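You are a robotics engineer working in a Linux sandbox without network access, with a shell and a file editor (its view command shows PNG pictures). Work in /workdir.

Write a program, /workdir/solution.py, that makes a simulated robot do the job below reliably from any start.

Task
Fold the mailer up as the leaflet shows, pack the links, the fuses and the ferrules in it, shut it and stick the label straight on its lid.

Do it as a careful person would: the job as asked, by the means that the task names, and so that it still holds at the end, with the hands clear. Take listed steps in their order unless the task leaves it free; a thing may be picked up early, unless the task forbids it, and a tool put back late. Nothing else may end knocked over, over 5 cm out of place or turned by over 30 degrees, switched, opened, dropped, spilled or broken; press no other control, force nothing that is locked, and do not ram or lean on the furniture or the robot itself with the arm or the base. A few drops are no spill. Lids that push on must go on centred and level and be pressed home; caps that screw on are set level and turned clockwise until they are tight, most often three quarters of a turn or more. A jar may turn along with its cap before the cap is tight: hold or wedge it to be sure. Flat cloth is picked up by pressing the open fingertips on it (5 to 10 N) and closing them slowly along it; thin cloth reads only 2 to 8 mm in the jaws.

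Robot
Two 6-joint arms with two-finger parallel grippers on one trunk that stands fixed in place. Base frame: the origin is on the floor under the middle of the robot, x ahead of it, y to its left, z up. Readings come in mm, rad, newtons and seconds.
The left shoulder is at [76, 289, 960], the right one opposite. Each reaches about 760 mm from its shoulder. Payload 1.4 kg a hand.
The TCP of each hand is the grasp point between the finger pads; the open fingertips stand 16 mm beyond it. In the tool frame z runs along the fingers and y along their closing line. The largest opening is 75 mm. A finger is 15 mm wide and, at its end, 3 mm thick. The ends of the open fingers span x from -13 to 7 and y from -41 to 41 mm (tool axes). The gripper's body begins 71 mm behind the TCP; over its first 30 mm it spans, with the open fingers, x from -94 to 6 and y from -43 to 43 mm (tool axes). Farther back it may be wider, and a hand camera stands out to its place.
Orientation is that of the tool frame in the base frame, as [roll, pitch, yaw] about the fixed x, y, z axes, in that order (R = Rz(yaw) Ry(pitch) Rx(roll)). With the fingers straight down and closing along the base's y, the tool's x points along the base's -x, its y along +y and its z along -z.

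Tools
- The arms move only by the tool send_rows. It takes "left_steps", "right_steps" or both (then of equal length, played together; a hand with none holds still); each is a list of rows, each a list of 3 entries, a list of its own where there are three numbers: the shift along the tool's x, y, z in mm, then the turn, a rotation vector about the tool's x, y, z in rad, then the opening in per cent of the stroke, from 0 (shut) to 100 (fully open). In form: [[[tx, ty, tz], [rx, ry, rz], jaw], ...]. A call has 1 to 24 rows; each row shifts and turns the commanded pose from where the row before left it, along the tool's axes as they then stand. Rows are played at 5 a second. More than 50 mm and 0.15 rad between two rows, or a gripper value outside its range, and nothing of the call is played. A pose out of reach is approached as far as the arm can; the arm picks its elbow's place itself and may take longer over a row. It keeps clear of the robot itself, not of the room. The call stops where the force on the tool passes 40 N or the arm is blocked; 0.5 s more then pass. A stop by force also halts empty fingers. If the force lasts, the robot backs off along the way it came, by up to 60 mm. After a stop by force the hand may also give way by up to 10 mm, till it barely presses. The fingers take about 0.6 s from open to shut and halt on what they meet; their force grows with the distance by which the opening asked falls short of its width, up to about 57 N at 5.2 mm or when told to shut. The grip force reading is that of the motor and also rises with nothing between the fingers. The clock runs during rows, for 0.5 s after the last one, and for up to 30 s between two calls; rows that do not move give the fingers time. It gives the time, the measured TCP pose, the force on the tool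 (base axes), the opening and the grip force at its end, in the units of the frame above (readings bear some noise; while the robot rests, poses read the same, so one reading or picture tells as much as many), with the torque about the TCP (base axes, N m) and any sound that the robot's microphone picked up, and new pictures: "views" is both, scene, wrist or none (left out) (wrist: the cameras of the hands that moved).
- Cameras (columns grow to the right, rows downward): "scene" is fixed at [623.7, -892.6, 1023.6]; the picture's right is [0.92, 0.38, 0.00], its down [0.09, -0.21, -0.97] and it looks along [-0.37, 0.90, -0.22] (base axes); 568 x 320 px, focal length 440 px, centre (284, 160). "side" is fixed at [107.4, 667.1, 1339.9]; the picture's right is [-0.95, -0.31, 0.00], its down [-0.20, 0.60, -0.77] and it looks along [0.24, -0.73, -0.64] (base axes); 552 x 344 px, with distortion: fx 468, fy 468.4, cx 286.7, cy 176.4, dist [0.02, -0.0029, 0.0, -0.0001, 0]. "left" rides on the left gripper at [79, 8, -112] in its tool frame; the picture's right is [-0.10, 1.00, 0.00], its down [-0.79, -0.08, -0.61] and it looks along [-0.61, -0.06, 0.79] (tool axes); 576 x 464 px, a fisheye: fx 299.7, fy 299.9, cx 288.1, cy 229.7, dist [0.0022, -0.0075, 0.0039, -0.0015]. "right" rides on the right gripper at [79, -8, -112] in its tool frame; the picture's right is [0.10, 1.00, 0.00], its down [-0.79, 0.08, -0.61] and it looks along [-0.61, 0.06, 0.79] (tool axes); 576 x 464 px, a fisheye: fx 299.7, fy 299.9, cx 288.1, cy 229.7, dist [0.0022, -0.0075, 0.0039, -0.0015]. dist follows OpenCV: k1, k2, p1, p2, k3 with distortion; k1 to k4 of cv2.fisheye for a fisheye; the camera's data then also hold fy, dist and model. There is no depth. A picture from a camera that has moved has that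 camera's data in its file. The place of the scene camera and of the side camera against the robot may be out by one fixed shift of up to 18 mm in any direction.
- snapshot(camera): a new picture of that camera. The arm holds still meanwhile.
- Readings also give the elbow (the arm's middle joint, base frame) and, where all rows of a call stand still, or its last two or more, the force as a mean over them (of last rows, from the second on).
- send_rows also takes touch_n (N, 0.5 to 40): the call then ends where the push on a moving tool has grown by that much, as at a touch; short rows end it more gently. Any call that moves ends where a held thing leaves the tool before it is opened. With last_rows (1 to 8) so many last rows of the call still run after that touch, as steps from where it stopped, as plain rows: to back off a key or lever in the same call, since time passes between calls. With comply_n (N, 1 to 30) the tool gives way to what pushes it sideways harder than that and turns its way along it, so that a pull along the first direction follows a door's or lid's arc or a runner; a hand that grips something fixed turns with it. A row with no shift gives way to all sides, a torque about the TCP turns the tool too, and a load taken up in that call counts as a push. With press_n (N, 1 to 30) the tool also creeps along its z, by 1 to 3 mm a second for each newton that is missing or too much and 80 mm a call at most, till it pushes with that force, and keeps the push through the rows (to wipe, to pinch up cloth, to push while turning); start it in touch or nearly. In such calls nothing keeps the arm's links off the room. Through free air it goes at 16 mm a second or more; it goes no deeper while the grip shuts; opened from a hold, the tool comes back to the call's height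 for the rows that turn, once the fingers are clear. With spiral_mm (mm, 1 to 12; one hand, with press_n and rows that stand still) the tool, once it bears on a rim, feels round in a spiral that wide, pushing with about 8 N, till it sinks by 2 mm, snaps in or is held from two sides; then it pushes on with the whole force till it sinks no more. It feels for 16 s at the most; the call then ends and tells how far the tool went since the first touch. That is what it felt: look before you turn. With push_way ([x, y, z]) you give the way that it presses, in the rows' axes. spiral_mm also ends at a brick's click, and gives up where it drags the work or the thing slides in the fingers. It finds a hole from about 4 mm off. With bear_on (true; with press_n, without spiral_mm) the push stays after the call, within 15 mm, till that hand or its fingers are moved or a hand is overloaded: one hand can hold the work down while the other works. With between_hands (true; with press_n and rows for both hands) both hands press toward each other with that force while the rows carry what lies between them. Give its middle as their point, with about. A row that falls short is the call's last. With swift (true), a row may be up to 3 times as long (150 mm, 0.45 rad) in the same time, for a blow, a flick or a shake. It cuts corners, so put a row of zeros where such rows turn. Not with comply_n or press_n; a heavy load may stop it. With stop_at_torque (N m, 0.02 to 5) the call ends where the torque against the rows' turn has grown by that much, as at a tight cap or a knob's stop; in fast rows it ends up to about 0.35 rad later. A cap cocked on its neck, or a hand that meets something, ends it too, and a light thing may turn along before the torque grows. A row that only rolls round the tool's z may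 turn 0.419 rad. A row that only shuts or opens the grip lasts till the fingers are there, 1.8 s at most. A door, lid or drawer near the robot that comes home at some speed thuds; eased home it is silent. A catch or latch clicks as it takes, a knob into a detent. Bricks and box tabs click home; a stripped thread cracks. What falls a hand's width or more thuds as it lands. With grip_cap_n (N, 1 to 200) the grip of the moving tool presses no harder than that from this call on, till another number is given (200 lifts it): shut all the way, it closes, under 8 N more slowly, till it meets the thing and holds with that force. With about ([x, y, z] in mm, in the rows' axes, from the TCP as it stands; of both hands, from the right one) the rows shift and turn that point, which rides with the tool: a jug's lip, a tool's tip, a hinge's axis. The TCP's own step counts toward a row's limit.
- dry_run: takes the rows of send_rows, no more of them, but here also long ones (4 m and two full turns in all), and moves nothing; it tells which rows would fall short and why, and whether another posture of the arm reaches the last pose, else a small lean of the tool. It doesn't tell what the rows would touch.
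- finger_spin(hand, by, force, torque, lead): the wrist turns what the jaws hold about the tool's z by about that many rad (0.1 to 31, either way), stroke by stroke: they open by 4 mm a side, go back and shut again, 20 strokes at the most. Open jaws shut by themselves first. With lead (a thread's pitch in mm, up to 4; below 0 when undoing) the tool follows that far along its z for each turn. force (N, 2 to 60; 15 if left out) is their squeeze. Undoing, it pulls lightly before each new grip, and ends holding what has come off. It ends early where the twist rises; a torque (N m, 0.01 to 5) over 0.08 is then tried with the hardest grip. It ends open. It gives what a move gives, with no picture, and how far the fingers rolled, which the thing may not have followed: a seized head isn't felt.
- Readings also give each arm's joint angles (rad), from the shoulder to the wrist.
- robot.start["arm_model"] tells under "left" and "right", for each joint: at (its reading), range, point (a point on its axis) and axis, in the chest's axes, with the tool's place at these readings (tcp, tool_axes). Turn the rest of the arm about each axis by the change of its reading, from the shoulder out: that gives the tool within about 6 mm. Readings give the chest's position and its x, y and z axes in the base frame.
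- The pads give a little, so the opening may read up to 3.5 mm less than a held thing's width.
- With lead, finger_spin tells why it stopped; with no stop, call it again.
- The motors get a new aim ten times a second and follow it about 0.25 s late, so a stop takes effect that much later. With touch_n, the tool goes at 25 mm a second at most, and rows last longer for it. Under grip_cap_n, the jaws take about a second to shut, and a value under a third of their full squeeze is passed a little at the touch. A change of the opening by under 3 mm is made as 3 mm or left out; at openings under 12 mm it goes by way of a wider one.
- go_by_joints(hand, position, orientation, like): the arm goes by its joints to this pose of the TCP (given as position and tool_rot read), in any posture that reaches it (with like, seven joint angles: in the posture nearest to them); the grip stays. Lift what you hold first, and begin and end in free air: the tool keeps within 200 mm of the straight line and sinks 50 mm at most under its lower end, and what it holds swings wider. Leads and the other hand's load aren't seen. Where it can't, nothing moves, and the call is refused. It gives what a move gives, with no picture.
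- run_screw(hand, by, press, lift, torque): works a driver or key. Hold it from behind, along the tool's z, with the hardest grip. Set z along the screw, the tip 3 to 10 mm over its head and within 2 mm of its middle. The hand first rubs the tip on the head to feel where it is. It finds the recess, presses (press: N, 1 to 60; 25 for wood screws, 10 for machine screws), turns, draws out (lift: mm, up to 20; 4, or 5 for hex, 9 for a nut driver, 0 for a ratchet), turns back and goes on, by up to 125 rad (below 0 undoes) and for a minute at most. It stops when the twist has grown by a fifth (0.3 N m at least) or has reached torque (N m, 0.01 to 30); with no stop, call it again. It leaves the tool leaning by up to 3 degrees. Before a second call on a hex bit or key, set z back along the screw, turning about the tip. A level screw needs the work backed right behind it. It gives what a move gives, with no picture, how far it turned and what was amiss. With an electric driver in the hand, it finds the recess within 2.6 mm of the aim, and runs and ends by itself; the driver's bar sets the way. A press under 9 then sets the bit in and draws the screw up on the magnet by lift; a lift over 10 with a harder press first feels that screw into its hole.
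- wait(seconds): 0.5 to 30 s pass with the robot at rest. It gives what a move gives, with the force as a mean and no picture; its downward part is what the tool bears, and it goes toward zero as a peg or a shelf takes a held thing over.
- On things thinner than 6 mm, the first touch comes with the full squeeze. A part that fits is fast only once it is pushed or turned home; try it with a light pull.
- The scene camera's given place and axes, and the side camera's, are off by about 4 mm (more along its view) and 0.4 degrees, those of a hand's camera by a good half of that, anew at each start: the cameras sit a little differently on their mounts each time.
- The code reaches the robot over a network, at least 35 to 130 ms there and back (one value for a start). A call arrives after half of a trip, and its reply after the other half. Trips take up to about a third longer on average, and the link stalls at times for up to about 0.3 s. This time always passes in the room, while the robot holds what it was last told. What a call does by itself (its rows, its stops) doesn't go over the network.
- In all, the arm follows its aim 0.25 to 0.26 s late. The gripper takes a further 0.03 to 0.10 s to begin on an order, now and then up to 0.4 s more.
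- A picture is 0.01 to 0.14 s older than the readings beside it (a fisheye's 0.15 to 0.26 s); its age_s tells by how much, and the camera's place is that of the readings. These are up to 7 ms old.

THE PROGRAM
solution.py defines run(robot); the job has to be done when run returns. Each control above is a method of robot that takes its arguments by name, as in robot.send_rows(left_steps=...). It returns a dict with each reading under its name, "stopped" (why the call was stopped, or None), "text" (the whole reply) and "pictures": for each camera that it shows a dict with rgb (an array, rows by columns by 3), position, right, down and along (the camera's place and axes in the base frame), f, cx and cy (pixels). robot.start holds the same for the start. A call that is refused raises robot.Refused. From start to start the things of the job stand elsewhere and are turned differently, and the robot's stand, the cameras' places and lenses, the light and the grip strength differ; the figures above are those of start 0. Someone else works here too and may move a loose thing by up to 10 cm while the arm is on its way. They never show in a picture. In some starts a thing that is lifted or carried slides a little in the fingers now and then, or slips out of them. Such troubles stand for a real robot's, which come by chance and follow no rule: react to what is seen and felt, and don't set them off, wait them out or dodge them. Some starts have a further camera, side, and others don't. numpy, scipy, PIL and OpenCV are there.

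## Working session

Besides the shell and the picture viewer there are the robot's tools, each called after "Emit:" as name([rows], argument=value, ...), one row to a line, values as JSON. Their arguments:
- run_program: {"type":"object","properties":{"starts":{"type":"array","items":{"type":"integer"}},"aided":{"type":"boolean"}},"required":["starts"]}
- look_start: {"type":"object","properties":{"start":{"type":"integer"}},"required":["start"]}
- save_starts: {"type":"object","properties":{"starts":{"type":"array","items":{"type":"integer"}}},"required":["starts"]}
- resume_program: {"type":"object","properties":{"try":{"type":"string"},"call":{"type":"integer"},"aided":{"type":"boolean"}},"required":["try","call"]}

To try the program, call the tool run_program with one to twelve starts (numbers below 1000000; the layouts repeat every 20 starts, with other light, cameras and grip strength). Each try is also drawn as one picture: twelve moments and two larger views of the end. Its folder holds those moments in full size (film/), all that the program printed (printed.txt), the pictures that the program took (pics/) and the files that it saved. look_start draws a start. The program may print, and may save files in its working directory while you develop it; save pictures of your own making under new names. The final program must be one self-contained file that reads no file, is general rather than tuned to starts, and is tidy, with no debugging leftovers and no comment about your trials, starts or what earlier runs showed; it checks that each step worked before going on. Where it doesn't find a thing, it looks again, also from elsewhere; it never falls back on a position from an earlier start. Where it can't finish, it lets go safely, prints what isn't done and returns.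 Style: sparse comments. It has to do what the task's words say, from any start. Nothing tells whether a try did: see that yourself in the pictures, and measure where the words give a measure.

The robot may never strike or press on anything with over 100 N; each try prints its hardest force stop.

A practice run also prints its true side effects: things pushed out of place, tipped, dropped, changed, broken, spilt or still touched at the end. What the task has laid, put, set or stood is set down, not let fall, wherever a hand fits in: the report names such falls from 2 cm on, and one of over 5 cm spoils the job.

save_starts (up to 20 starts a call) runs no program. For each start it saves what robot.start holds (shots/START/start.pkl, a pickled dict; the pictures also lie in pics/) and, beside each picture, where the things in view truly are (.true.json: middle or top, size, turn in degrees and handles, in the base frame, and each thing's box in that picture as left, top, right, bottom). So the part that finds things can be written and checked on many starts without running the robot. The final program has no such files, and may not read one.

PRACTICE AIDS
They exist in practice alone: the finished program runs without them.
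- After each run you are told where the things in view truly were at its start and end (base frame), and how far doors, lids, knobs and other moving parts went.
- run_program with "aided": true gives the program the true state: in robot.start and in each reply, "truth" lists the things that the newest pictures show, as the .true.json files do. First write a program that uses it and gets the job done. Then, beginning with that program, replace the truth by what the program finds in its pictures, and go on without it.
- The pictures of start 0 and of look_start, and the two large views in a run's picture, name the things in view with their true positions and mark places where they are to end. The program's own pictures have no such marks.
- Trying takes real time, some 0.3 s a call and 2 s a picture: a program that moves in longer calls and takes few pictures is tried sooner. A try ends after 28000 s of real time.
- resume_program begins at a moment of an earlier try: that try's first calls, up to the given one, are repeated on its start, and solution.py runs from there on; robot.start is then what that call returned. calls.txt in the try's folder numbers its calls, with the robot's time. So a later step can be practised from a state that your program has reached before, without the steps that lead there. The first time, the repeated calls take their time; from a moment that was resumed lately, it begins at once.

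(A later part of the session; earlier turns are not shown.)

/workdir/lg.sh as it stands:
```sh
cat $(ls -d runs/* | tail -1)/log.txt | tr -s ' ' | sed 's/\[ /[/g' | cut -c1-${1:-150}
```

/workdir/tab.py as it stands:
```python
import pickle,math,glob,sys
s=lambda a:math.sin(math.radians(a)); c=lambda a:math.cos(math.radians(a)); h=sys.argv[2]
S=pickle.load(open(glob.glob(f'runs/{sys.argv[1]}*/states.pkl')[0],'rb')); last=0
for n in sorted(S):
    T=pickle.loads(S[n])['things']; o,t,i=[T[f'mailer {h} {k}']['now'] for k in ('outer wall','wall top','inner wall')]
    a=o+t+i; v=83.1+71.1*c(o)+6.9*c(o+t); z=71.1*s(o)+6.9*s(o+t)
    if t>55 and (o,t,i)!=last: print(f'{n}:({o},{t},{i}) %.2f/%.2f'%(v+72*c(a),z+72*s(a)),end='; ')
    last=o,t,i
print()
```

```bash
cd /workdir && ./lg.sh; python3 tab.py 085 left
```

```text
130 sweep l e-7,-5,-3 F-5,2,24 Ltop=69 Linner=110
131 sweep l e-5,-9,-2 F0,-1,18
 ! 132 stopped in row 9 (left hand): the held thing left the tool; the commanded pose is now the measured one
134 sweep l e-5,-5,-3 F-4,2,25 box3,-1,-1,0
 ! 135 heard: click
135 sweep l e-4,-13,-3 F1,-1,18 box3,-1,-1,0 Ltop=90 Linner=91
136 latch_side l e-2,-9,0 F-1,1,-3 tip22,66,32 palm-41,70,93 w44 tab75.4 box3,-1,-1,0 Ltop=92 Linner=87
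137 latch_side l e0,-11,3 F0,0,-2 tip9,69,115 palm-55,73,176 w44 tab75.4 box3,-1,-1,0
130:(90.4,68.9,109.5) 74.64/1.55; 131:(89.8,70.1,107.1) 73.10/1.57; 134:(90.4,68.9,109.1) 74.14/1.57; 135:(90.1,89.5,90.9) 76.70/-0.85; 136:(89.6,92.1,87.3) 75.44/-1.10; 
```

```bash
cd /workdir && ls && wc -l src/*.py x_dev.py steps.py b.py && cat src/a_math.py src/b_motion.py
```

```text
ang.py
b.py
build.py
calib1.pkl
calib1.py
calib2.py
calib3.py
clr.py
coll.py
coll2.py
d.py
e1.py
e2.py
f.sh
fing.py
fitcap.py
flatfit.py
geo.py
layouts.py
lg.sh
log.txt
lr.sh
mont.py
pics
rep.py
runs
scan.py
shots
solution.py
src
st
start0
steps.py
steps_keep.py
steps_old.py
steps_v2.py
steps_v3.py
t.py
tab.py
v
w
x_calib.py
x_card.py
x_dev.py
x_rig.py
  148 src/a_math.py
  151 src/b_motion.py
  107 src/c_card.py
  203 src/e_fold.py
   78 x_dev.py
  264 steps.py
   27 b.py
  978 total
import math
import re
from typing import NamedTuple

import cv2
import numpy as np
from numpy.linalg import norm
from scipy.ndimage import map_coordinates
from scipy.spatial.transform import Rotation

HANDS = LEFT, RIGHT = 'left', 'right'
OTHER = {LEFT: RIGHT, RIGHT: LEFT}
UP = np.array([0.0, 0.0, 1.0])
TIP = 16.0


# ---------------------------------------------------------------- geometry

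def sind(a):
    return math.sin(math.radians(a))


def cosd(a):
    return math.cos(math.radians(a))


def tand(a):
    return math.tan(math.radians(a))


def atand(t):
    return math.degrees(math.atan(t))


def unit(v):
    v = np.asarray(v, float)
    return v / norm(v)


def rot(v):
    return cv2.Rodrigues(np.asarray(v, float))[0]


def rotvec(R):
    return Rotation.from_matrix(R).as_rotvec()


def pose(p=(0, 0, 0), R=None):
    T = np.eye(4)
    T[:3, 3] = p
    if R is not None:
        T[:3, :3] = R
    return T


def inv(T):
    return pose(-T[:3, :3].T @ T[:3, 3], T[:3, :3].T)


def apply(T, P):
    return np.asarray(P, float) @ T[:3, :3].T + T[:3, 3]


def screw(point, axis, angle):
    R = rot(np.asarray(axis, float) * angle)
    return pose(point - R @ point, R)


def twist(x):
    return pose(x[:3], rot(x[3:6]))


def gap(A, B):
    return np.r_[B[:3, 3] - A[:3, 3], rotvec(B[:3, :3] @ A[:3, :3].T)]


def blend(A, B, s):
    d = gap(A, B) * s
    return pose(A[:3, 3] + d[:3], rot(d[3:]) @ A[:3, :3])


def axes(z, x):
    z = unit(z)
    x = unit(x - z * np.dot(x, z))
    return np.c_[x, np.cross(z, x), z]


def flat(x, y, z, yaw):
    return pose((x, y, z), rot(UP * yaw))


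def yaw_of(T):
    return math.atan2(T[1, 0], T[0, 0])


def wrap(a):
    return (a + math.pi) % (2 * math.pi) - math.pi


# -------------------------------------------------------------- kinematics

SIDE = {'left': 1, 'right': -1}
JOINT_AT = np.array([[60, 0, 919.1], [80, 0, 960], [80, 0, 1224], [325, 0, 1284], [399, 0, 1323.5], [434.3, 0, 1284]])
JOINT_ZERO = np.array([0, 0, math.pi / 2, 0, math.pi / 2, 0])
JOINT_LOW = np.array([-2.583, -1.535, 0.035, -1.535, 0.035, -2.059])
JOINT_HIGH = np.array([3.019, 2.059, 3.054, 1.535, 3.106, 2.059])
TOOL_ZERO = pose((565.3, 0, 1240), axes((1, 0, 0), (0, 0, -1)))
UPPER, FORE, FORE_TILT = 264.0, math.hypot(245, 60), math.atan2(60, 245)


def chain(hand, q):
    """The tool's pose, and each joint's point and axis, at joint angles q."""
    s = SIDE[hand]
    ways = np.array([[0, 0, -s], [0, 1, 0], [0, 1, 0], [0, 1, 0], [0, 0, s], [-s, 0, 0]], float)
    T = pose((0, 300 * s, 0))
    points, turned = [], []
    for at, way, angle in zip(JOINT_AT, ways, q - JOINT_ZERO):
        points.append(apply(T, at))
        turned.append(T[:3, :3] @ way)
        T = T @ screw(at, way, angle)
    return T @ TOOL_ZERO, np.array(points), np.array(turned)


def forward(hand, q):
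    return chain(hand, q)[0]


def inverse(hand, T):
    """Elbow-up joint angles for a tool pose, and their least margin to a limit (negative: out of reach)."""
    s = SIDE[hand]
    w = apply(T, (-44, 0, -166.3)) - (60, 300 * s, 960)
    heading = math.atan2(w[1], w[0])
    R = rot(-UP * heading) @ T[:3, :3]
    z = R[:, 2]
    pitch = math.atan2(-z[2], z[0])
    pitch += 2 * math.pi * (pitch < -2)
    swing = math.asin(np.clip(z[1], -1, 1))
    x = rot(-UP * swing) @ rot((0, -pitch, 0)) @ R[:, 0]
    roll = math.atan2(x[1], -x[2])
    r = math.hypot(w[0], w[1]) - 20 - 74 * math.cos(pitch)
    h = w[2] + 74 * math.sin(pitch)
    c = (r * r + h * h - UPPER ** 2 - FORE ** 2) / (2 * UPPER * FORE)
    bend = math.acos(np.clip(c, -1, 1))
    lean = math.atan2(r, h) - math.atan2(FORE * math.sin(bend), UPPER + FORE * math.cos(bend))
    elbow = bend + FORE_TILT
    q = np.array([-s * heading, lean, elbow, pitch - lean - elbow + math.pi / 2, math.pi / 2 + s * swing, -s * roll])
    margin = min((q - JOINT_LOW).min(), (JOINT_HIGH - q).min(), (0.97 - c) * 2)
    return q, margin


# ------------------------------------------------------------------ motion

FRICTION = np.array([3, 12, 7, 5, 7, 5.5]) * 1e-3
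STIFFNESS = np.array([80, 80, 80, 10, 10, 10]) * 1e3
TO_TIP = pose((0, 0, TIP))
TO_TCP = pose((0, 0, -TIP))
NO_LOAD = np.zeros(6)


class Trouble(Exception):
    """A step did not work."""


class Way(NamedTuple):
    """Fingertip pose, opening, force and torque to exert there, and mm per row on the way to it."""
    T: np.ndarray
    jaw: float
    load: np.ndarray = NO_LOAD
    step: float = 25

    def but(self, **changes):
        return self._replace(**changes)

    def pushing(self, force, at=(0, 0, 0)):
        return self.but(load=self.load + np.r_[force, np.cross(self.T[:3, :3] @ at, force)])

    def moved(self, shift, step=20):
        return self.but(T=pose(shift) @ self.T, load=NO_LOAD, step=step)

    def drawn_back(self, by, step=15):
        return self.moved(-by * self.T[:3, 2], step)


def read_pose(reply, hand):
    return pose(reply[hand + '_position'], Rotation.from_euler('xyz', reply[hand + '_tool_rot']).as_matrix())


class Arm:
    """Turns wanted fingertip poses and loads into rows for one soft arm."""

    def __init__(self, hand, reply):
        self.hand = hand
        self.offset = np.zeros(6)
        self.trim = np.zeros(6)
        self.drag = np.zeros(6)
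        self.read(reply)
        self.command = read_pose(reply, hand)
        self.aim = Way(self.tip(), 75.0)

    def read(self, reply):
        self.q = inverse(self.hand, read_pose(reply, self.hand))[0]
        self.width = reply[self.hand + '_gripper_width']
        self.force = np.array(reply[self.hand + '_force'])

    def tip(self):
        return forward(self.hand, self.q + self.offset) @ TO_TIP

    def joints(self, way):
        return inverse(self.hand, way.T @ TO_TCP)

    def expand(self, ways):
        out, a = [], self.aim
        for b in ways:
            d, load = gap(a.T, b.T), b.load - a.load
            n = 1 + int(max(norm(d[:3]) / b.step, norm(d[3:]) / 0.105, abs(b.jaw - a.jaw) / 20,
                            norm(load[:3]) / 3, norm(load[3:]) / 300))
            out += [Way(blend(a.T, b.T, s), a.jaw + (b.jaw - a.jaw) * s, a.load + load * s, b.step)
                    for s in np.arange(1, n + 1) / n]
            a = b
        return out

    def rows(self, ways):
        rows, last = [], self.joints(self.aim)[0]
        for way in ways:
            q = self.joints(way)[0]
            self.drag = np.clip(self.drag + 4 * (q - last), -FRICTION, FRICTION)
            last = q
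            _, points, turns = chain(self.hand, q)
            torque = np.cross(turns, way.T[:3, 3] - points) @ way.load[:3] + turns @ way.load[3:]
            E = inv(self.command) @ forward(self.hand, q - self.offset + self.trim + self.drag + torque / STIFFNESS)
            x = np.r_[E[:3, 3], rotvec(E[:3, :3])]
            x /= max(1, norm(x[:3]) / 49, norm(x[3:]) / 0.148)
            self.command = self.command @ twist(x)
            rows.append([x[:3].tolist(), x[3:].tolist(), float(np.clip(way.jaw / 0.75, 0, 100))])
        return rows

    def learn_sag(self):
        self.trim += 0.7 * np.clip(self.joints(self.aim)[0] - self.offset - self.q, -0.06, 0.06)

    def restart(self):
        """After a stop the command is the measured pose, and the arm has sagged from it."""
        self.command = forward(self.hand, self.q + self.trim * (self.aim.load[2] > -5))
        self.aim = Way(self.tip(), self.aim.jaw)


class Rig:
    """Both arms and the newest readings."""

    def __init__(self, robot):
        self.robot = robot
        self.arms = {hand: Arm(hand, robot.start) for hand in HANDS}
        self.pictures = {}
        self.heard = ''
        self.take(robot.start)

    def take(self, reply):
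        if 'left_position' in reply:
            for arm in self.arms.values():
                arm.read(reply)
        self.pictures.update(reply.get('pictures', {}))
        self.heard += ' '.join(re.findall(r'heard.*', reply.get('text', '')))
        return reply

    def aim(self, hand):
        return self.arms[hand].aim

    def wait(self, seconds):
        self.take(self.robot.wait(seconds=seconds))

    def move(self, paths, views='none', free=False, carrying=False, **options):
        """Plays each hand's ways; free tells that they end in free air."""
        plan = {hand: self.arms[hand].expand(ways) for hand, ways in paths.items()}
        count = max(map(len, plan.values()))
        plan = {hand: ways + ways[-1:] * (count - len(ways)) for hand, ways in plan.items()}
        for first in range(0, count, 24):
            rows = {hand + '_steps': self.arms[hand].rows(ways[first:first + 24]) for hand, ways in plan.items()}
            reply = self.take(self.robot.send_rows(**rows, views=views if first + 24 >= count else 'none', **options))
            why = reply['stopped'] or ''.join(re.findall(r'\w+ hand out of reach.*', reply['text'])[:1])
            row = re.search(r'row (\d+)', why)
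            done = min(count, first + (int(row.group(1)) if row else 24))
            for hand, ways in plan.items():
                self.arms[hand].aim = ways[done - 1]
            if why:
                self.after_stop(why, plan, carrying)
                return self.move({hand: ways[done - 1:] for hand, ways in plan.items()}, views, free, **options)
        if free:
            for hand in plan:
                self.arms[hand].learn_sag()

    def after_stop(self, why, moving, carrying):
        """Springy card that slips between the jaws stops a call too; then the holding hand presses anew."""
        loads = {hand: arm.aim.load for hand, arm in self.arms.items()}
        for arm in self.arms.values():
            arm.restart()
        if carrying or 'held thing' not in why:
            raise Trouble(why)
        for hand in HANDS:
            if hand not in moving and loads[hand].any():
                self.move({hand: [self.aim(hand).but(load=loads[hand])]})
```

```bash
cd /workdir && cat src/c_card.py src/e_fold.py x_dev.py b.py lg.sh
```

```text
# -------------------------------------------------------------- the mailer
# Its frame lies in the middle of the bottom: u toward the lid, v to the left. Lengths are mm, angles degrees.

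TABLE = 720.0
HALF_CARD = 1.4


class Panel(NamedTuple):
    parent: str
    hinge: tuple
    axis: tuple
    outline: list


def rect(u0, u1, v0, v1):
    return [(u0, v0), (u1, v0), (u1, v1), (u0, v1)]


def mailer_panels():
    ear = [(54.5, 79.9), (57, 127), (104, 127), (119, 103), (120.5, 79.9)]
    wing = [(125.5, 72), (127, 85), (131, 95), (142, 111), (155, 124), (167, 134), (194, 134), (216, 72)]
    inner = [(-48.3, 161.1), (48.3, 161.1), (45.5, 230), (-45.5, 230)]
    tuck = [(222.4, 68), (268, 66.5), (281, 61), (287, 47)]
    panels = {
        'bottom': Panel('', (0, 0), (0, 0), rect(-51.5, 51.5, -83.1, 83.1)),
        'front wall': Panel('bottom', (-51.5, 0), (0, 1), rect(-122.4, -51.5, -79.9, 79.9)),
        'back wall': Panel('bottom', (51.5, 0), (0, -1), rect(51.5, 122.4, -79.9, 79.9)),
        'lid': Panel('back wall', (122.4, 0), (0, -1), rect(122.4, 222.4, -72, 72)),
        'tuck flap': Panel('lid', (222.4, 0), (0, -1), tuck + [(u, -v) for u, v in reversed(tuck)])}
    for hand, s in SIDE.items():
        for name, parent, hinge, outline in (
                ('front ear', 'front wall', 79.9, [(-u, v) for u, v in ear]),
                ('back ear', 'back wall', 79.9, ear),
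                ('lid wing', 'lid', 72, wing),
                ('outer wall', 'bottom', 83.1, rect(-52.8, 52.8, 83.1, 154.2)),
                ('wall top', hand + ' outer wall', 154.2, rect(-48.5, 48.5, 154.2, 161.1)),
                ('inner wall', hand + ' wall top', 161.1, inner)):
            panels[f'{hand} {name}'] = Panel(parent, (0, s * hinge), (s, 0), [(u, s * v) for u, v in outline])
    return panels


PANELS = mailer_panels()


def panel_frames(angles):
    """Where each panel's flat coordinates lie in the mailer's frame."""
    frames = {'': np.eye(4)}
    for name, panel in PANELS.items():
        turn = screw(np.r_[panel.hinge, 0.0], np.r_[panel.axis, 0.0], math.radians(angles.get(name, 0)))
        frames[name] = frames[panel.parent] @ turn
    return frames


class Hand:
    """One arm's moves in the mailer's frame, mirrored so that v points to that arm's side."""

    def __init__(self, job, name):
        self.job, self.name = job, name
        self.arm = job.arms[name]
        self.mirror = np.array([1, SIDE[name], 1])

    @property
    def other(self):
        return self.job.hands[OTHER[self.name]]

    @property
    def aim(self):
        return self.arm.aim

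    def vector(self, p):
        return self.job.box[:3, :3] @ (self.mirror * p)

    def local(self, p=(0, 0, 0)):
        return apply(inv(self.job.box) @ self.arm.tip(), p) * self.mirror

    def way(self, p, back=0, out=0, cam=180, jaw=0, pad=0, force=(0, 0, 0), step=25):
        """Tips at p, the hand leaning back and outward, its camera toward cam; pad 1 or -1 puts one finger at p."""
        m = self.mirror
        R = axes(-m * (-tand(back), tand(out), 1), m * (cosd(cam), sind(cam), 0))
        across = R[:, 1] * np.sign(R[:, 1] @ (m * (-1, 1, 0)))
        return Way(self.job.box @ pose(m * p - pad * jaw / 2 * across, R), jaw, np.r_[self.vector(force), 0, 0, 0], step)

    def shifted(self, way, shift, step=20):
        return way.moved(self.vector(shift), step)

    def turned(self, way, point, axis, angle):
        box, m = self.job.box, self.mirror
        turn = screw(m * np.array(point, float), m * np.array(axis) * m[1], math.radians(angle))
        return way.but(T=box @ turn @ inv(box) @ way.T)

    def flap(self, hinge, toward, along=0, **usual):
        """Ways at angle a, radius r and height n about a crease, pushing round it and pressing toward it."""
        flat_way = np.r_[toward, 0.0]

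        def at(a, r, n=0, push=0, press=0, along=along, **changes):
            radial, ahead = flat_way * cosd(a) + UP * sind(a), UP * cosd(a) - flat_way * sind(a)
            p = np.r_[hinge, 0.0] + radial * r + ahead * n + along * abs(flat_way[[1, 0, 2]])
            return self.way(p, force=ahead * push - radial * press, **{**usual, **changes})
        return at

    def move(self, *ways, **options):
        self.job.move({self.name: list(ways)}, **options)

    def reach(self, *ways, **options):
        self.move(*ways, free=True, **options)


# ----------------------------------------------------------------- holding

def hold(hand, u, v, back=0, out=40, cam=90, jaw=0, press=20):
    """Presses the card on the table."""
    def at(z, **changes):
        return hand.way((u, v, z), back, out, cam, jaw, **changes)
    hand.reach(at(60), at(22))
    hand.move(at(12), at(0, step=4), at(1, force=(0, 0, -press)))


def let_go(hand, up=60):
    way = hand.aim
    hand.reach(way.but(load=NO_LOAD), way.moved(UP * up))


def grip_front_wall(hand, press=20):
    def at(jaw, **changes):
        return hand.way((-51.5, 32, 51), 0, 48, 90, jaw, **changes)
    hand.reach(hand.way((-50, 130, 140), 5, 40, 100, 44), at(44).drawn_back(55))
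    hand.move(at(44, step=10), at(0), at(0), at(0), grip_cap_n=200)
    if hand.arm.width > 6:
        raise Trouble('the front wall is not between the fingers')
    hand.move(at(0, force=(0, 0, -press)))


def free_front_wall(hand):
    way = hand.aim.but(load=NO_LOAD)
    hand.move(way, way.but(jaw=40), way.but(jaw=44))
    hand.reach(hand.aim.drawn_back(60), rest(hand))


def rest(hand):
    return hand.way((-20, 190, 150), 10, 30, 120)


# ------------------------------------------------------ front and back wall

def pin(hand, hinge, toward, length, to=60, press=9, follow=0.5, **lean):
    """Raises a flat panel by pushing on its far edge toward its crease."""
    holder, key, r = hand.other, 'out' if toward[1] else 'back', length + 2
    at, held = hand.flap(hinge, toward, **lean), holder.aim

    def arc(a, press, radius=r, n=-1.4, push=1.5, step=7):
        return at(a, radius, n, push, press, step=step, **{key: lean.get(key, 0) + follow * max(a - 8, 0)})
    hand.reach(at(0, r + 12, 30), at(0, r + 12, 14))
    hand.move(at(0, r + 12, 4, step=10), at(0, r + 12, -2.4, step=2.5), at(0, r + 12, -1.4, -6))
    hand.job.move({hand.name: [at(0, r + 1, -1.4, -5.5, 3, step=2.5)] + [at(0, r, -1.4, -5.5, press * f) for f in (0.6, 0.8, 1)],
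                   holder.name: [held] * 4 + [held.pushing(hand.vector(np.r_[toward, 0]) * 3.5)]})
    rising = zip(np.linspace(10, to, 4)[1:], (press, press * 0.8, press * 0.6))
    hand.move(arc(0, press, push=0), arc(10, press, step=5), *[arc(a, p) for a, p in rising])
    hand.job.move({hand.name: [arc(to, 0), arc(to, 0, length + 25, 10, 0, 10)], holder.name: [held]}, 'wrist')


# ---------------------------------------------------------------- the sides

# Per ear angle: the hand's lean, the way it leans (0 outward, 90 to the front) and its camera's way.
BACK_EAR = ((0, 28, 50, 75, 100, 125, 155), (46, 48, 51, 51, 46, 40, 38), (2, 22, 35, 47, 58, 76, 88),
            (180, 185, 188, 188, 182, 180, 180))
FRONT_EAR = ((0, 30, 60, 90, 125, 155), (45, 45, 45, 45, 45, 45), (26, 13, 6, 3, -2, -5), (90, 90, 88, 86, 85, 85))


def behind_flap(hand, hinge, end, angle, r, z, table, push=0, gap=5, step=9):
    """The fingertip behind a flap that swings about an upright crease at the back (end 1) or front (-1)."""
    lean, way, cam = (np.interp(angle, table[0], row) for row in table[1:])
    radial, ahead = np.array([-end * sind(angle), cosd(angle), 0]), np.array([-end * cosd(angle), -sind(angle), 0])
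    return hand.way(np.r_[hinge, z] + radial * r - ahead * gap, atand(tand(lean) * sind(way)),
                    atand(tand(lean) * cosd(way)), cam, force=ahead * push, step=step)


def fold_ear(hand, end, low):
    """A wall that nothing holds tips over unless its ear is pushed at the very foot."""
    job = hand.job
    name = f"{hand.name} {'back' if end > 0 else 'front'} ear"

    def at(e, r=31, push=0, gap=5):
        z = np.interp(e, (-5, 10, 40, 90), (8, 4, 4, 7)) if low else 15
        way = behind_flap(hand, (51.5 * end, 79.9), end, e, r, z, BACK_EAR if end > 0 else FRONT_EAR, push, gap)
        return way.pushing(-UP * push * low * np.interp(e, (0, 15, 40, 80), (0, 0.9, 0.9, 0)))
    start = job.angles[name]
    first = at(start, 36, gap=20)
    hand.reach(hand.shifted(first, (0, 50, 65), 25), hand.shifted(first, (0, 32, 20)))
    arc = ((-12, 36), (0, 36), (20, 36), (40, 35), (60, 33), (80, 31), (100, 30), (120, 30), (138, 30), (152, 30))
    hand.move(hand.shifted(first, (0, 0, 4), 8), *[at(e, r, 2.3) for e, r in arc if e > start - 5])
    job.wait(8)
    hand.reach(at(130), at(100), at(75), hand.shifted(at(75), (0, 30, 10)), hand.shifted(at(75), (0, 60, 70)), views='wrist')
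    job.look(hand, name)
    job.need(name, 80, 110)


def trim_back_wall(hand, goal=86.5):
    """Short of upright the ear is in the side wall's way, past upright the wing; a touch on the wing sets it."""
    job = hand.job
    at = hand.flap((51.5, 0), (1, 0), out=58, along=112, step=10)
    beyond = {1: 1.5, -1: 1.5}
    for _ in range(4):
        start = job.angles['back wall']
        if abs(start - goal) <= 2.3:
            return
        way = 1 if start < goal else -1
        gap = -8.5 if way > 0 else 22
        near = at(start - 5 * way, 112, gap - 4 * way)
        clear = [hand.shifted(near, (0, 55, 25)), hand.shifted(near, (-50, 80, 45))]
        hand.reach(*clear[::-1])
        hand.move(near, at(goal + beyond[way] * way, 112, gap, 0.3 * way, step=5))
        hand.reach(near, *clear, views='wrist')
        job.look(hand, 'back wall')
        beyond[way] += (goal - job.angles['back wall']) * way
    job.need('back wall', 82, 90)


def across(a):
    return np.array([0, cosd(a), sind(a)])


def on_inner_wall(outer, top, inner, r):
    """A point on the inner wall's back, r from its crease, and the way to push it on."""
    a = outer + top + inner
    return (0, 83.1, 0) + 71.1 * across(outer) + 6.9 * across(outer + top) + r * across(a) - 1.4 * across(a + 90), across(a + 90)


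def stand_side(hand):
    """Lifts the inner wall's edge, gets a finger under it and carries it up and in, the outer wall following."""
    job, side = hand.job, hand.name

    def under(outer, top, inner, depth, lean, back, push=1):
        a = max(outer + top + inner, 99 - lean)
        p = on_inner_wall(outer, top, inner, 69)[0] - depth * across(a) - 2 * across(a + 90)
        return hand.way(p, back, lean, force=across(a + 90) * push, step=8)
    hand.reach(hand.way((-25, 239, 90), 0, 2))
    pin(hand, (-25, 159), (0, 1), 69, to=68, press=11, follow=0.35, out=2)
    job.look(hand, side + ' inner wall')
    raised = job.need(side + ' inner wall', 10, 60)
    depth = min(69 * sind(raised), 20)
    first = under(0, 0, raised, depth, 25, 0, 0)
    hand.move(*[hand.shifted(first, (0, v, z), step) for v, z, step in ((25, 30, 20), (12, 3, 10), (10, -1, 3), (1, -1, 3))])
    hand.move(under(2, 8, raised + 10, depth, 30, 5), under(12, 10, raised + 15, 22, 32, 15), under(30, 10, raised + 12, 25, 35, 25),
              under(55, 8, raised + 8, 27, 35, 30), under(80, 8, raised + 8, 27, 32, 30), under(92, 10, raised + 10, 27, 30, 30),
              views='wrist')
    job.look(hand, side + ' outer wall')
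    job.need(side + ' outer wall', 65)


PALM = (6, 0, -88)


def astride(hand, v, z, jaw, down=0, roll=0, pry=0):
    """The fingers on both sides of the side wall, the palm on its rim, the inner fingertip prying outward."""
    way = hand.turned(hand.way((24, v, z), 43, 0, jaw=jaw, step=5), (0, v, 76), (1, 0, 0), roll)
    return way.pushing(hand.vector((0, -1.5 * (down > 0) - pry, -down)), PALM).pushing(hand.vector((0, pry, 0)))


def roll_side(hand):
    """One finger keeps the outer wall upright while the other rolls the inner wall over and down."""
    def one(a, lean, jaw):
        p, ahead = on_inner_wall(92, 12, a - 104, 42)
        return hand.way(p + (9, 0, 0), 39, lean, 180, jaw, -1, ahead * 2.5, 8)

    def two(a, r, z, u, press=1.5):
        p = (u, 81, 78) + r * across(a) - 1.4 * across(a + 90)
        d = (u, 82, z) - p
        return hand.way(p, 42, atand(-d[2] / d[1]), 180, min(75, norm(d)), -1, across(a + 90) * 2.3 - (0, press, 0), 7)
    hand.move(one(146, 8, 0), *[one(148, 8, jaw) for jaw in (15, 30, 45, 60, 75)], one(160, 28, 75))
    hand.move(two(170, 42, 60, 14), two(185, 43, 58, 16), two(205, 45, 51, 19), two(232, 45, 40, 22), two(248, 45, 33, 23, 2),
              astride(hand, 78.5, 22, 16, 2), astride(hand, 77.5, 19, 16, 7), astride(hand, 77.5, 19, 16, 7))


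def latch_side(hand):
    """The palm presses the rim while the tab is slid over its narrow slot, outward and then back."""
    job = hand.job
    job.heard = ''
    v = hand.local(PALM)[1]

    def sweep(rows, *stages):
        steps = np.vstack([np.linspace(a, b, rows) for a, b in zip(stages, stages[1:])])
        hand.move(*[astride(hand, v, 17, *step) for step in steps])
    for pry, down in ((11, 22), (15, 24), (19, 24)):
        sweep(7, (16, 7, 7, 0), (16, down, 8, 0), (16, down, 10, pry / 2), (16, down, 12, pry))
        if 'click' not in job.heard:
            sweep(7, (16, down, 12, pry), (20, down, 12, 0), (23, 8, 10, 0), (23, down, 10, 0))
        if 'click' in job.heard:
            break
    hand.move(*[astride(hand, v + 2, 16, 26, 25, 3)] * 6, astride(hand, v, 21, 30), astride(hand, v, 32, 44))
    hand.reach(hand.shifted(astride(hand, 79.7, 32, 44), (-15, 0, 80), 15), views='wrist')
    job.look(hand, hand.name + ' outer wall')
    if 'click' not in job.heard:
        raise Trouble(f'the {hand.name} tab did not click home')


def fold_side(hand, first):
    grip_front_wall(hand.other)
    hand.reach(hand.way((20, 200, 130), 5, 40))
    fold_ear(hand, 1, first)
    fold_ear(hand, -1, False)
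    if first:
        trim_back_wall(hand)
    hand.reach(hand.way((-10, 210, 130), 5, 20, 135))
    stand_side(hand)
    roll_side(hand)
    latch_side(hand)
    hand.reach(rest(hand))
    free_front_wall(hand.other)

import pickle, time, sys
np.set_printoptions(precision=1,suppress=True,linewidth=170)
CAL={(5, 'left'): [-0.0316, 0.0394, -0.0487, 0.0764, -0.0246, 0.0254], (5, 'right'): [-0.0056, -0.0014, 0.015, -0.0087, 0.0009, 0.0071], (16, 'left'): [0.0022, 0.0198, -0.0296, 0.0491, 0.0488, -0.0018], (16, 'right'): [-0.0058, -0.0256, 0.0434, -0.0517, -0.0282, -0.0335],(0,'left'):[0]*6,(0,'right'):[0]*6}
LOG=open('log.txt','w')
def log(*a): print(*a,file=LOG,flush=True)
def short(n): return n.replace('left ','L').replace('right ','R').replace(' wall','').replace('wall ','').replace(' ear','E').replace('lid ','').replace(' flap','')
class Dev(Rig):
    "truth for eyes"
    def __init__(s,robot,start,state=None):
        s.n=-1; s.states={}; s.things={}; s.angles={n:0 for n in PANELS}; s.box=np.eye(4); s.told={}; s.depth=0; s.keepon=0
        super().__init__(robot)
        s.hands={h:Hand(s,h) for h in HANDS}
        for h in HANDS: s.arms[h].offset=np.array(CAL[start,h]); s.arms[h].aim=Way(s.arms[h].tip(),75.)
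        if state:
            d=pickle.loads(state); s.n=d['n']; s.things={**d['things'],**s.things}; s.box=d['M']
            for h,a in s.arms.items():
                a.command=d['cmd'][h]; a.drag=d['ff'][h]; a.trim=d.get('trim',{h:np.zeros(6)})[h]; w=d['aim'][h]; a.aim=Way(w[0],w[1],np.r_[w[2],np.zeros(6-len(w[2]))],w[3])
            s.angles.update({n:s.things['mailer '+n]['now'] for n in PANELS if 'mailer '+n in s.things}); s.told=dict(s.angles)
        else: s.place()
        s.save()
    def take(s,r):
        super().take(r); s.n+=1; s.r=r
        for t in r.get('truth',[]): s.things[t['name']]=t
        for l in r.get('text','').split('\n'):
            if re.search('leant|heard|stopped in|out of reach|body',l): log('  !',s.n,l[:120])
        return r
    def state(s): return pickle.dumps(dict(n=s.n,things=s.things,M=s.box,cmd={h:a.command for h,a in s.arms.items()},ff={h:a.drag for h,a in s.arms.items()},trim={h:a.trim for h,a in s.arms.items()},aim={h:tuple(a.aim) for h,a in s.arms.items()}))
    def save(s):
        s.states[s.n]=s.state()
        if not hasattr(type(s.robot),'shot'): pickle.dump(s.states,open('states.pkl','wb'))
    def wait(s,t): super().wait(t); s.save()
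    def snap(s,cam): s.take(s.robot.snapshot(camera=cam)); s.save(); s.report([],'snap')
    def move(s,paths,views='none',*a,**k):
        f=sys._getframe(1)
        while f.f_code.co_name in ('move','reach'): f=f.f_back
        for h,P in paths.items():
            m=min(s.arms[h].joints(w)[1] for w in P)
            if m<0: log('  LIMIT',h,f.f_code.co_name,round(m,2))
        if s.keepon and not k.get('free'): views='wrist'
        s.depth+=1
        try: super().move(paths,views,*a,**k)
        finally:
            s.depth-=1
            if not s.depth: s.save(); s.report(paths,f.f_code.co_name)
        if hasattr(type(s.robot),'shot') and not s.depth and views!='none': s.robot.shot(f.f_code.co_name)
    def report(s,hands,tag):
        Mi=inv(s.box); txt=f'{s.n} {tag}'; m=s.things['mailer']; I=lambda v:','.join(str(int(round(x))) for x in v)
        for h in hands: a=s.arms[h]; txt+=f" {h[0]} e{I(Mi[:3,:3]@gap(a.aim.T,a.tip())[:3]*(1,SIDE[h],1))} F{I(a.force)}"
        if tag=='latch_side' or tag=='roll_side':
            h=list(hands)[0]; H=s.hands[h]; o,t,i=[s.things[f'mailer {h} {k}']['now'] for k in ('outer wall','wall top','inner wall')]
            txt+=f" tip{I(H.local())} palm{I(H.local(PALM))} w{H.arm.width:.0f} tab{83.1+71.1*cosd(o)+6.9*cosd(o+t)+72*cosd(o+t+i):.1f}"
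        d=np.r_[apply(Mi,m['centre'])[:2],m['yaw']+90-math.degrees(yaw_of(s.box)),m['tilt'] or 0]
        if abs(d).max()>1.6: txt+=' box'+I(d)
        for n in PANELS:
            a=s.things.get('mailer '+n,{}).get('now',0)
            if abs(a-s.told.get(n,0))>2.5: txt+=f' {short(n)}={a:.0f}'; s.told[n]=a
        log(txt)
    def place(s): m=s.things['mailer']; s.box=flat(*m['centre'][:2],721.4,math.radians(m['yaw']+90))
    def look(s,hand=None,*names):
        for n in names:
            for cam in ('scene','side','left','right',0):
                if any(t['name']=='mailer '+n for t in s.r.get('truth',[])): break
                if not cam: log('STALE',n); break
                s.snap(cam)
        s.angles.update({n:s.things['mailer '+n]['now'] for n in PANELS if 'mailer '+n in s.things}); s.place(); s.save()
    def need(s,name,lo,hi=999):
        a=s.angles[name]
        if not lo<=a<=hi: raise Trouble(f'the {name} stands at {a:.0f} degrees')
        return a
def stepwise(g):
    "every way a call of its own, with pictures"
    g.keepon=1; old=g.move
    def move(paths,*a,**k):
        if len(paths)>1 or g.depth: return old(paths,*a,**k)
        (h,W),=paths.items(); last=None
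        for w in W: old({h:[w]},*a,**k)
    g.move=move
import sys, pickle, glob, os
# b.py start "code" [run call]
src=''.join(open(f).read() for f in sorted(glob.glob('src/[a-f]_*.py')))+open('x_dev.py').read()
st=pickle.load(open(glob.glob(f'runs/{sys.argv[3]}*/states.pkl')[0],'rb'))[int(sys.argv[4])] if len(sys.argv)>3 else None
code=src+f'\nSTATE={st!r}\ndef run(robot):\n    g=job=Dev(robot,{sys.argv[1]},STATE); L,R=g.hands.values()\n    try:\n        '+sys.argv[2].replace('\n','\n        ')+'\n    except Trouble as e: log("TROUBLE",e)\n'
open('solution.py','w').write(code)
# stub run: catches slips and joint limits
import numpy as np
os.makedirs('/tmp/stub',exist_ok=True); start=pickle.load(open(f'shots/{sys.argv[1]}/start.pkl','rb')) if not st else None; os.chdir('/tmp/stub')
N={}; exec(compile(code.replace("raise Trouble(","log('stub',"),'solution.py','exec'),N)
class Stub:
    shot=lambda s,t:0
    def __init__(s):
        s.T=dict(pickle.loads(st)['cmd']) if st else {h:N['read_pose'](start,h) for h in N['HANDS']}; s.j={h:75 for h in s.T}; s.start=s.r()
        if not st:
            import json; s.start['truth']=[t for f in glob.glob(f'/workdir/shots/{sys.argv[1]}/pics/*.true.json') for t in (lambda d:d if isinstance(d,list) else d['things'])(json.load(open(f)))]
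    def r(s):
        d=dict(stopped=None,text='heard: click',pictures={})
        for h,T in s.T.items(): d.update({h+'_position':T[:3,3],h+'_tool_rot':N['Rotation'].from_matrix(T[:3,:3]).as_euler('xyz'),h+'_gripper_width':s.j[h],h+'_force':[0,0,0],h+'_moment':[0,0,0],h+'_grasp_force':0})
        return d
    def send_rows(s,**k):
        for h in s.T:
            for a,b,j in k.get(h+'_steps',[]): s.T[h]=s.T[h]@N['twist'](np.r_[a,b]); s.j[h]=j*.75
        return s.r()
    wait=snapshot=lambda s,**k:s.r()
N['run'](Stub())
print(''.join(l for l in open('log.txt') if 'LIMIT' in l)[:600],end='')
cat $(ls -d runs/* | tail -1)/log.txt | tr -s ' ' | sed 's/\[ /[/g' | cut -c1-${1:-150}
```

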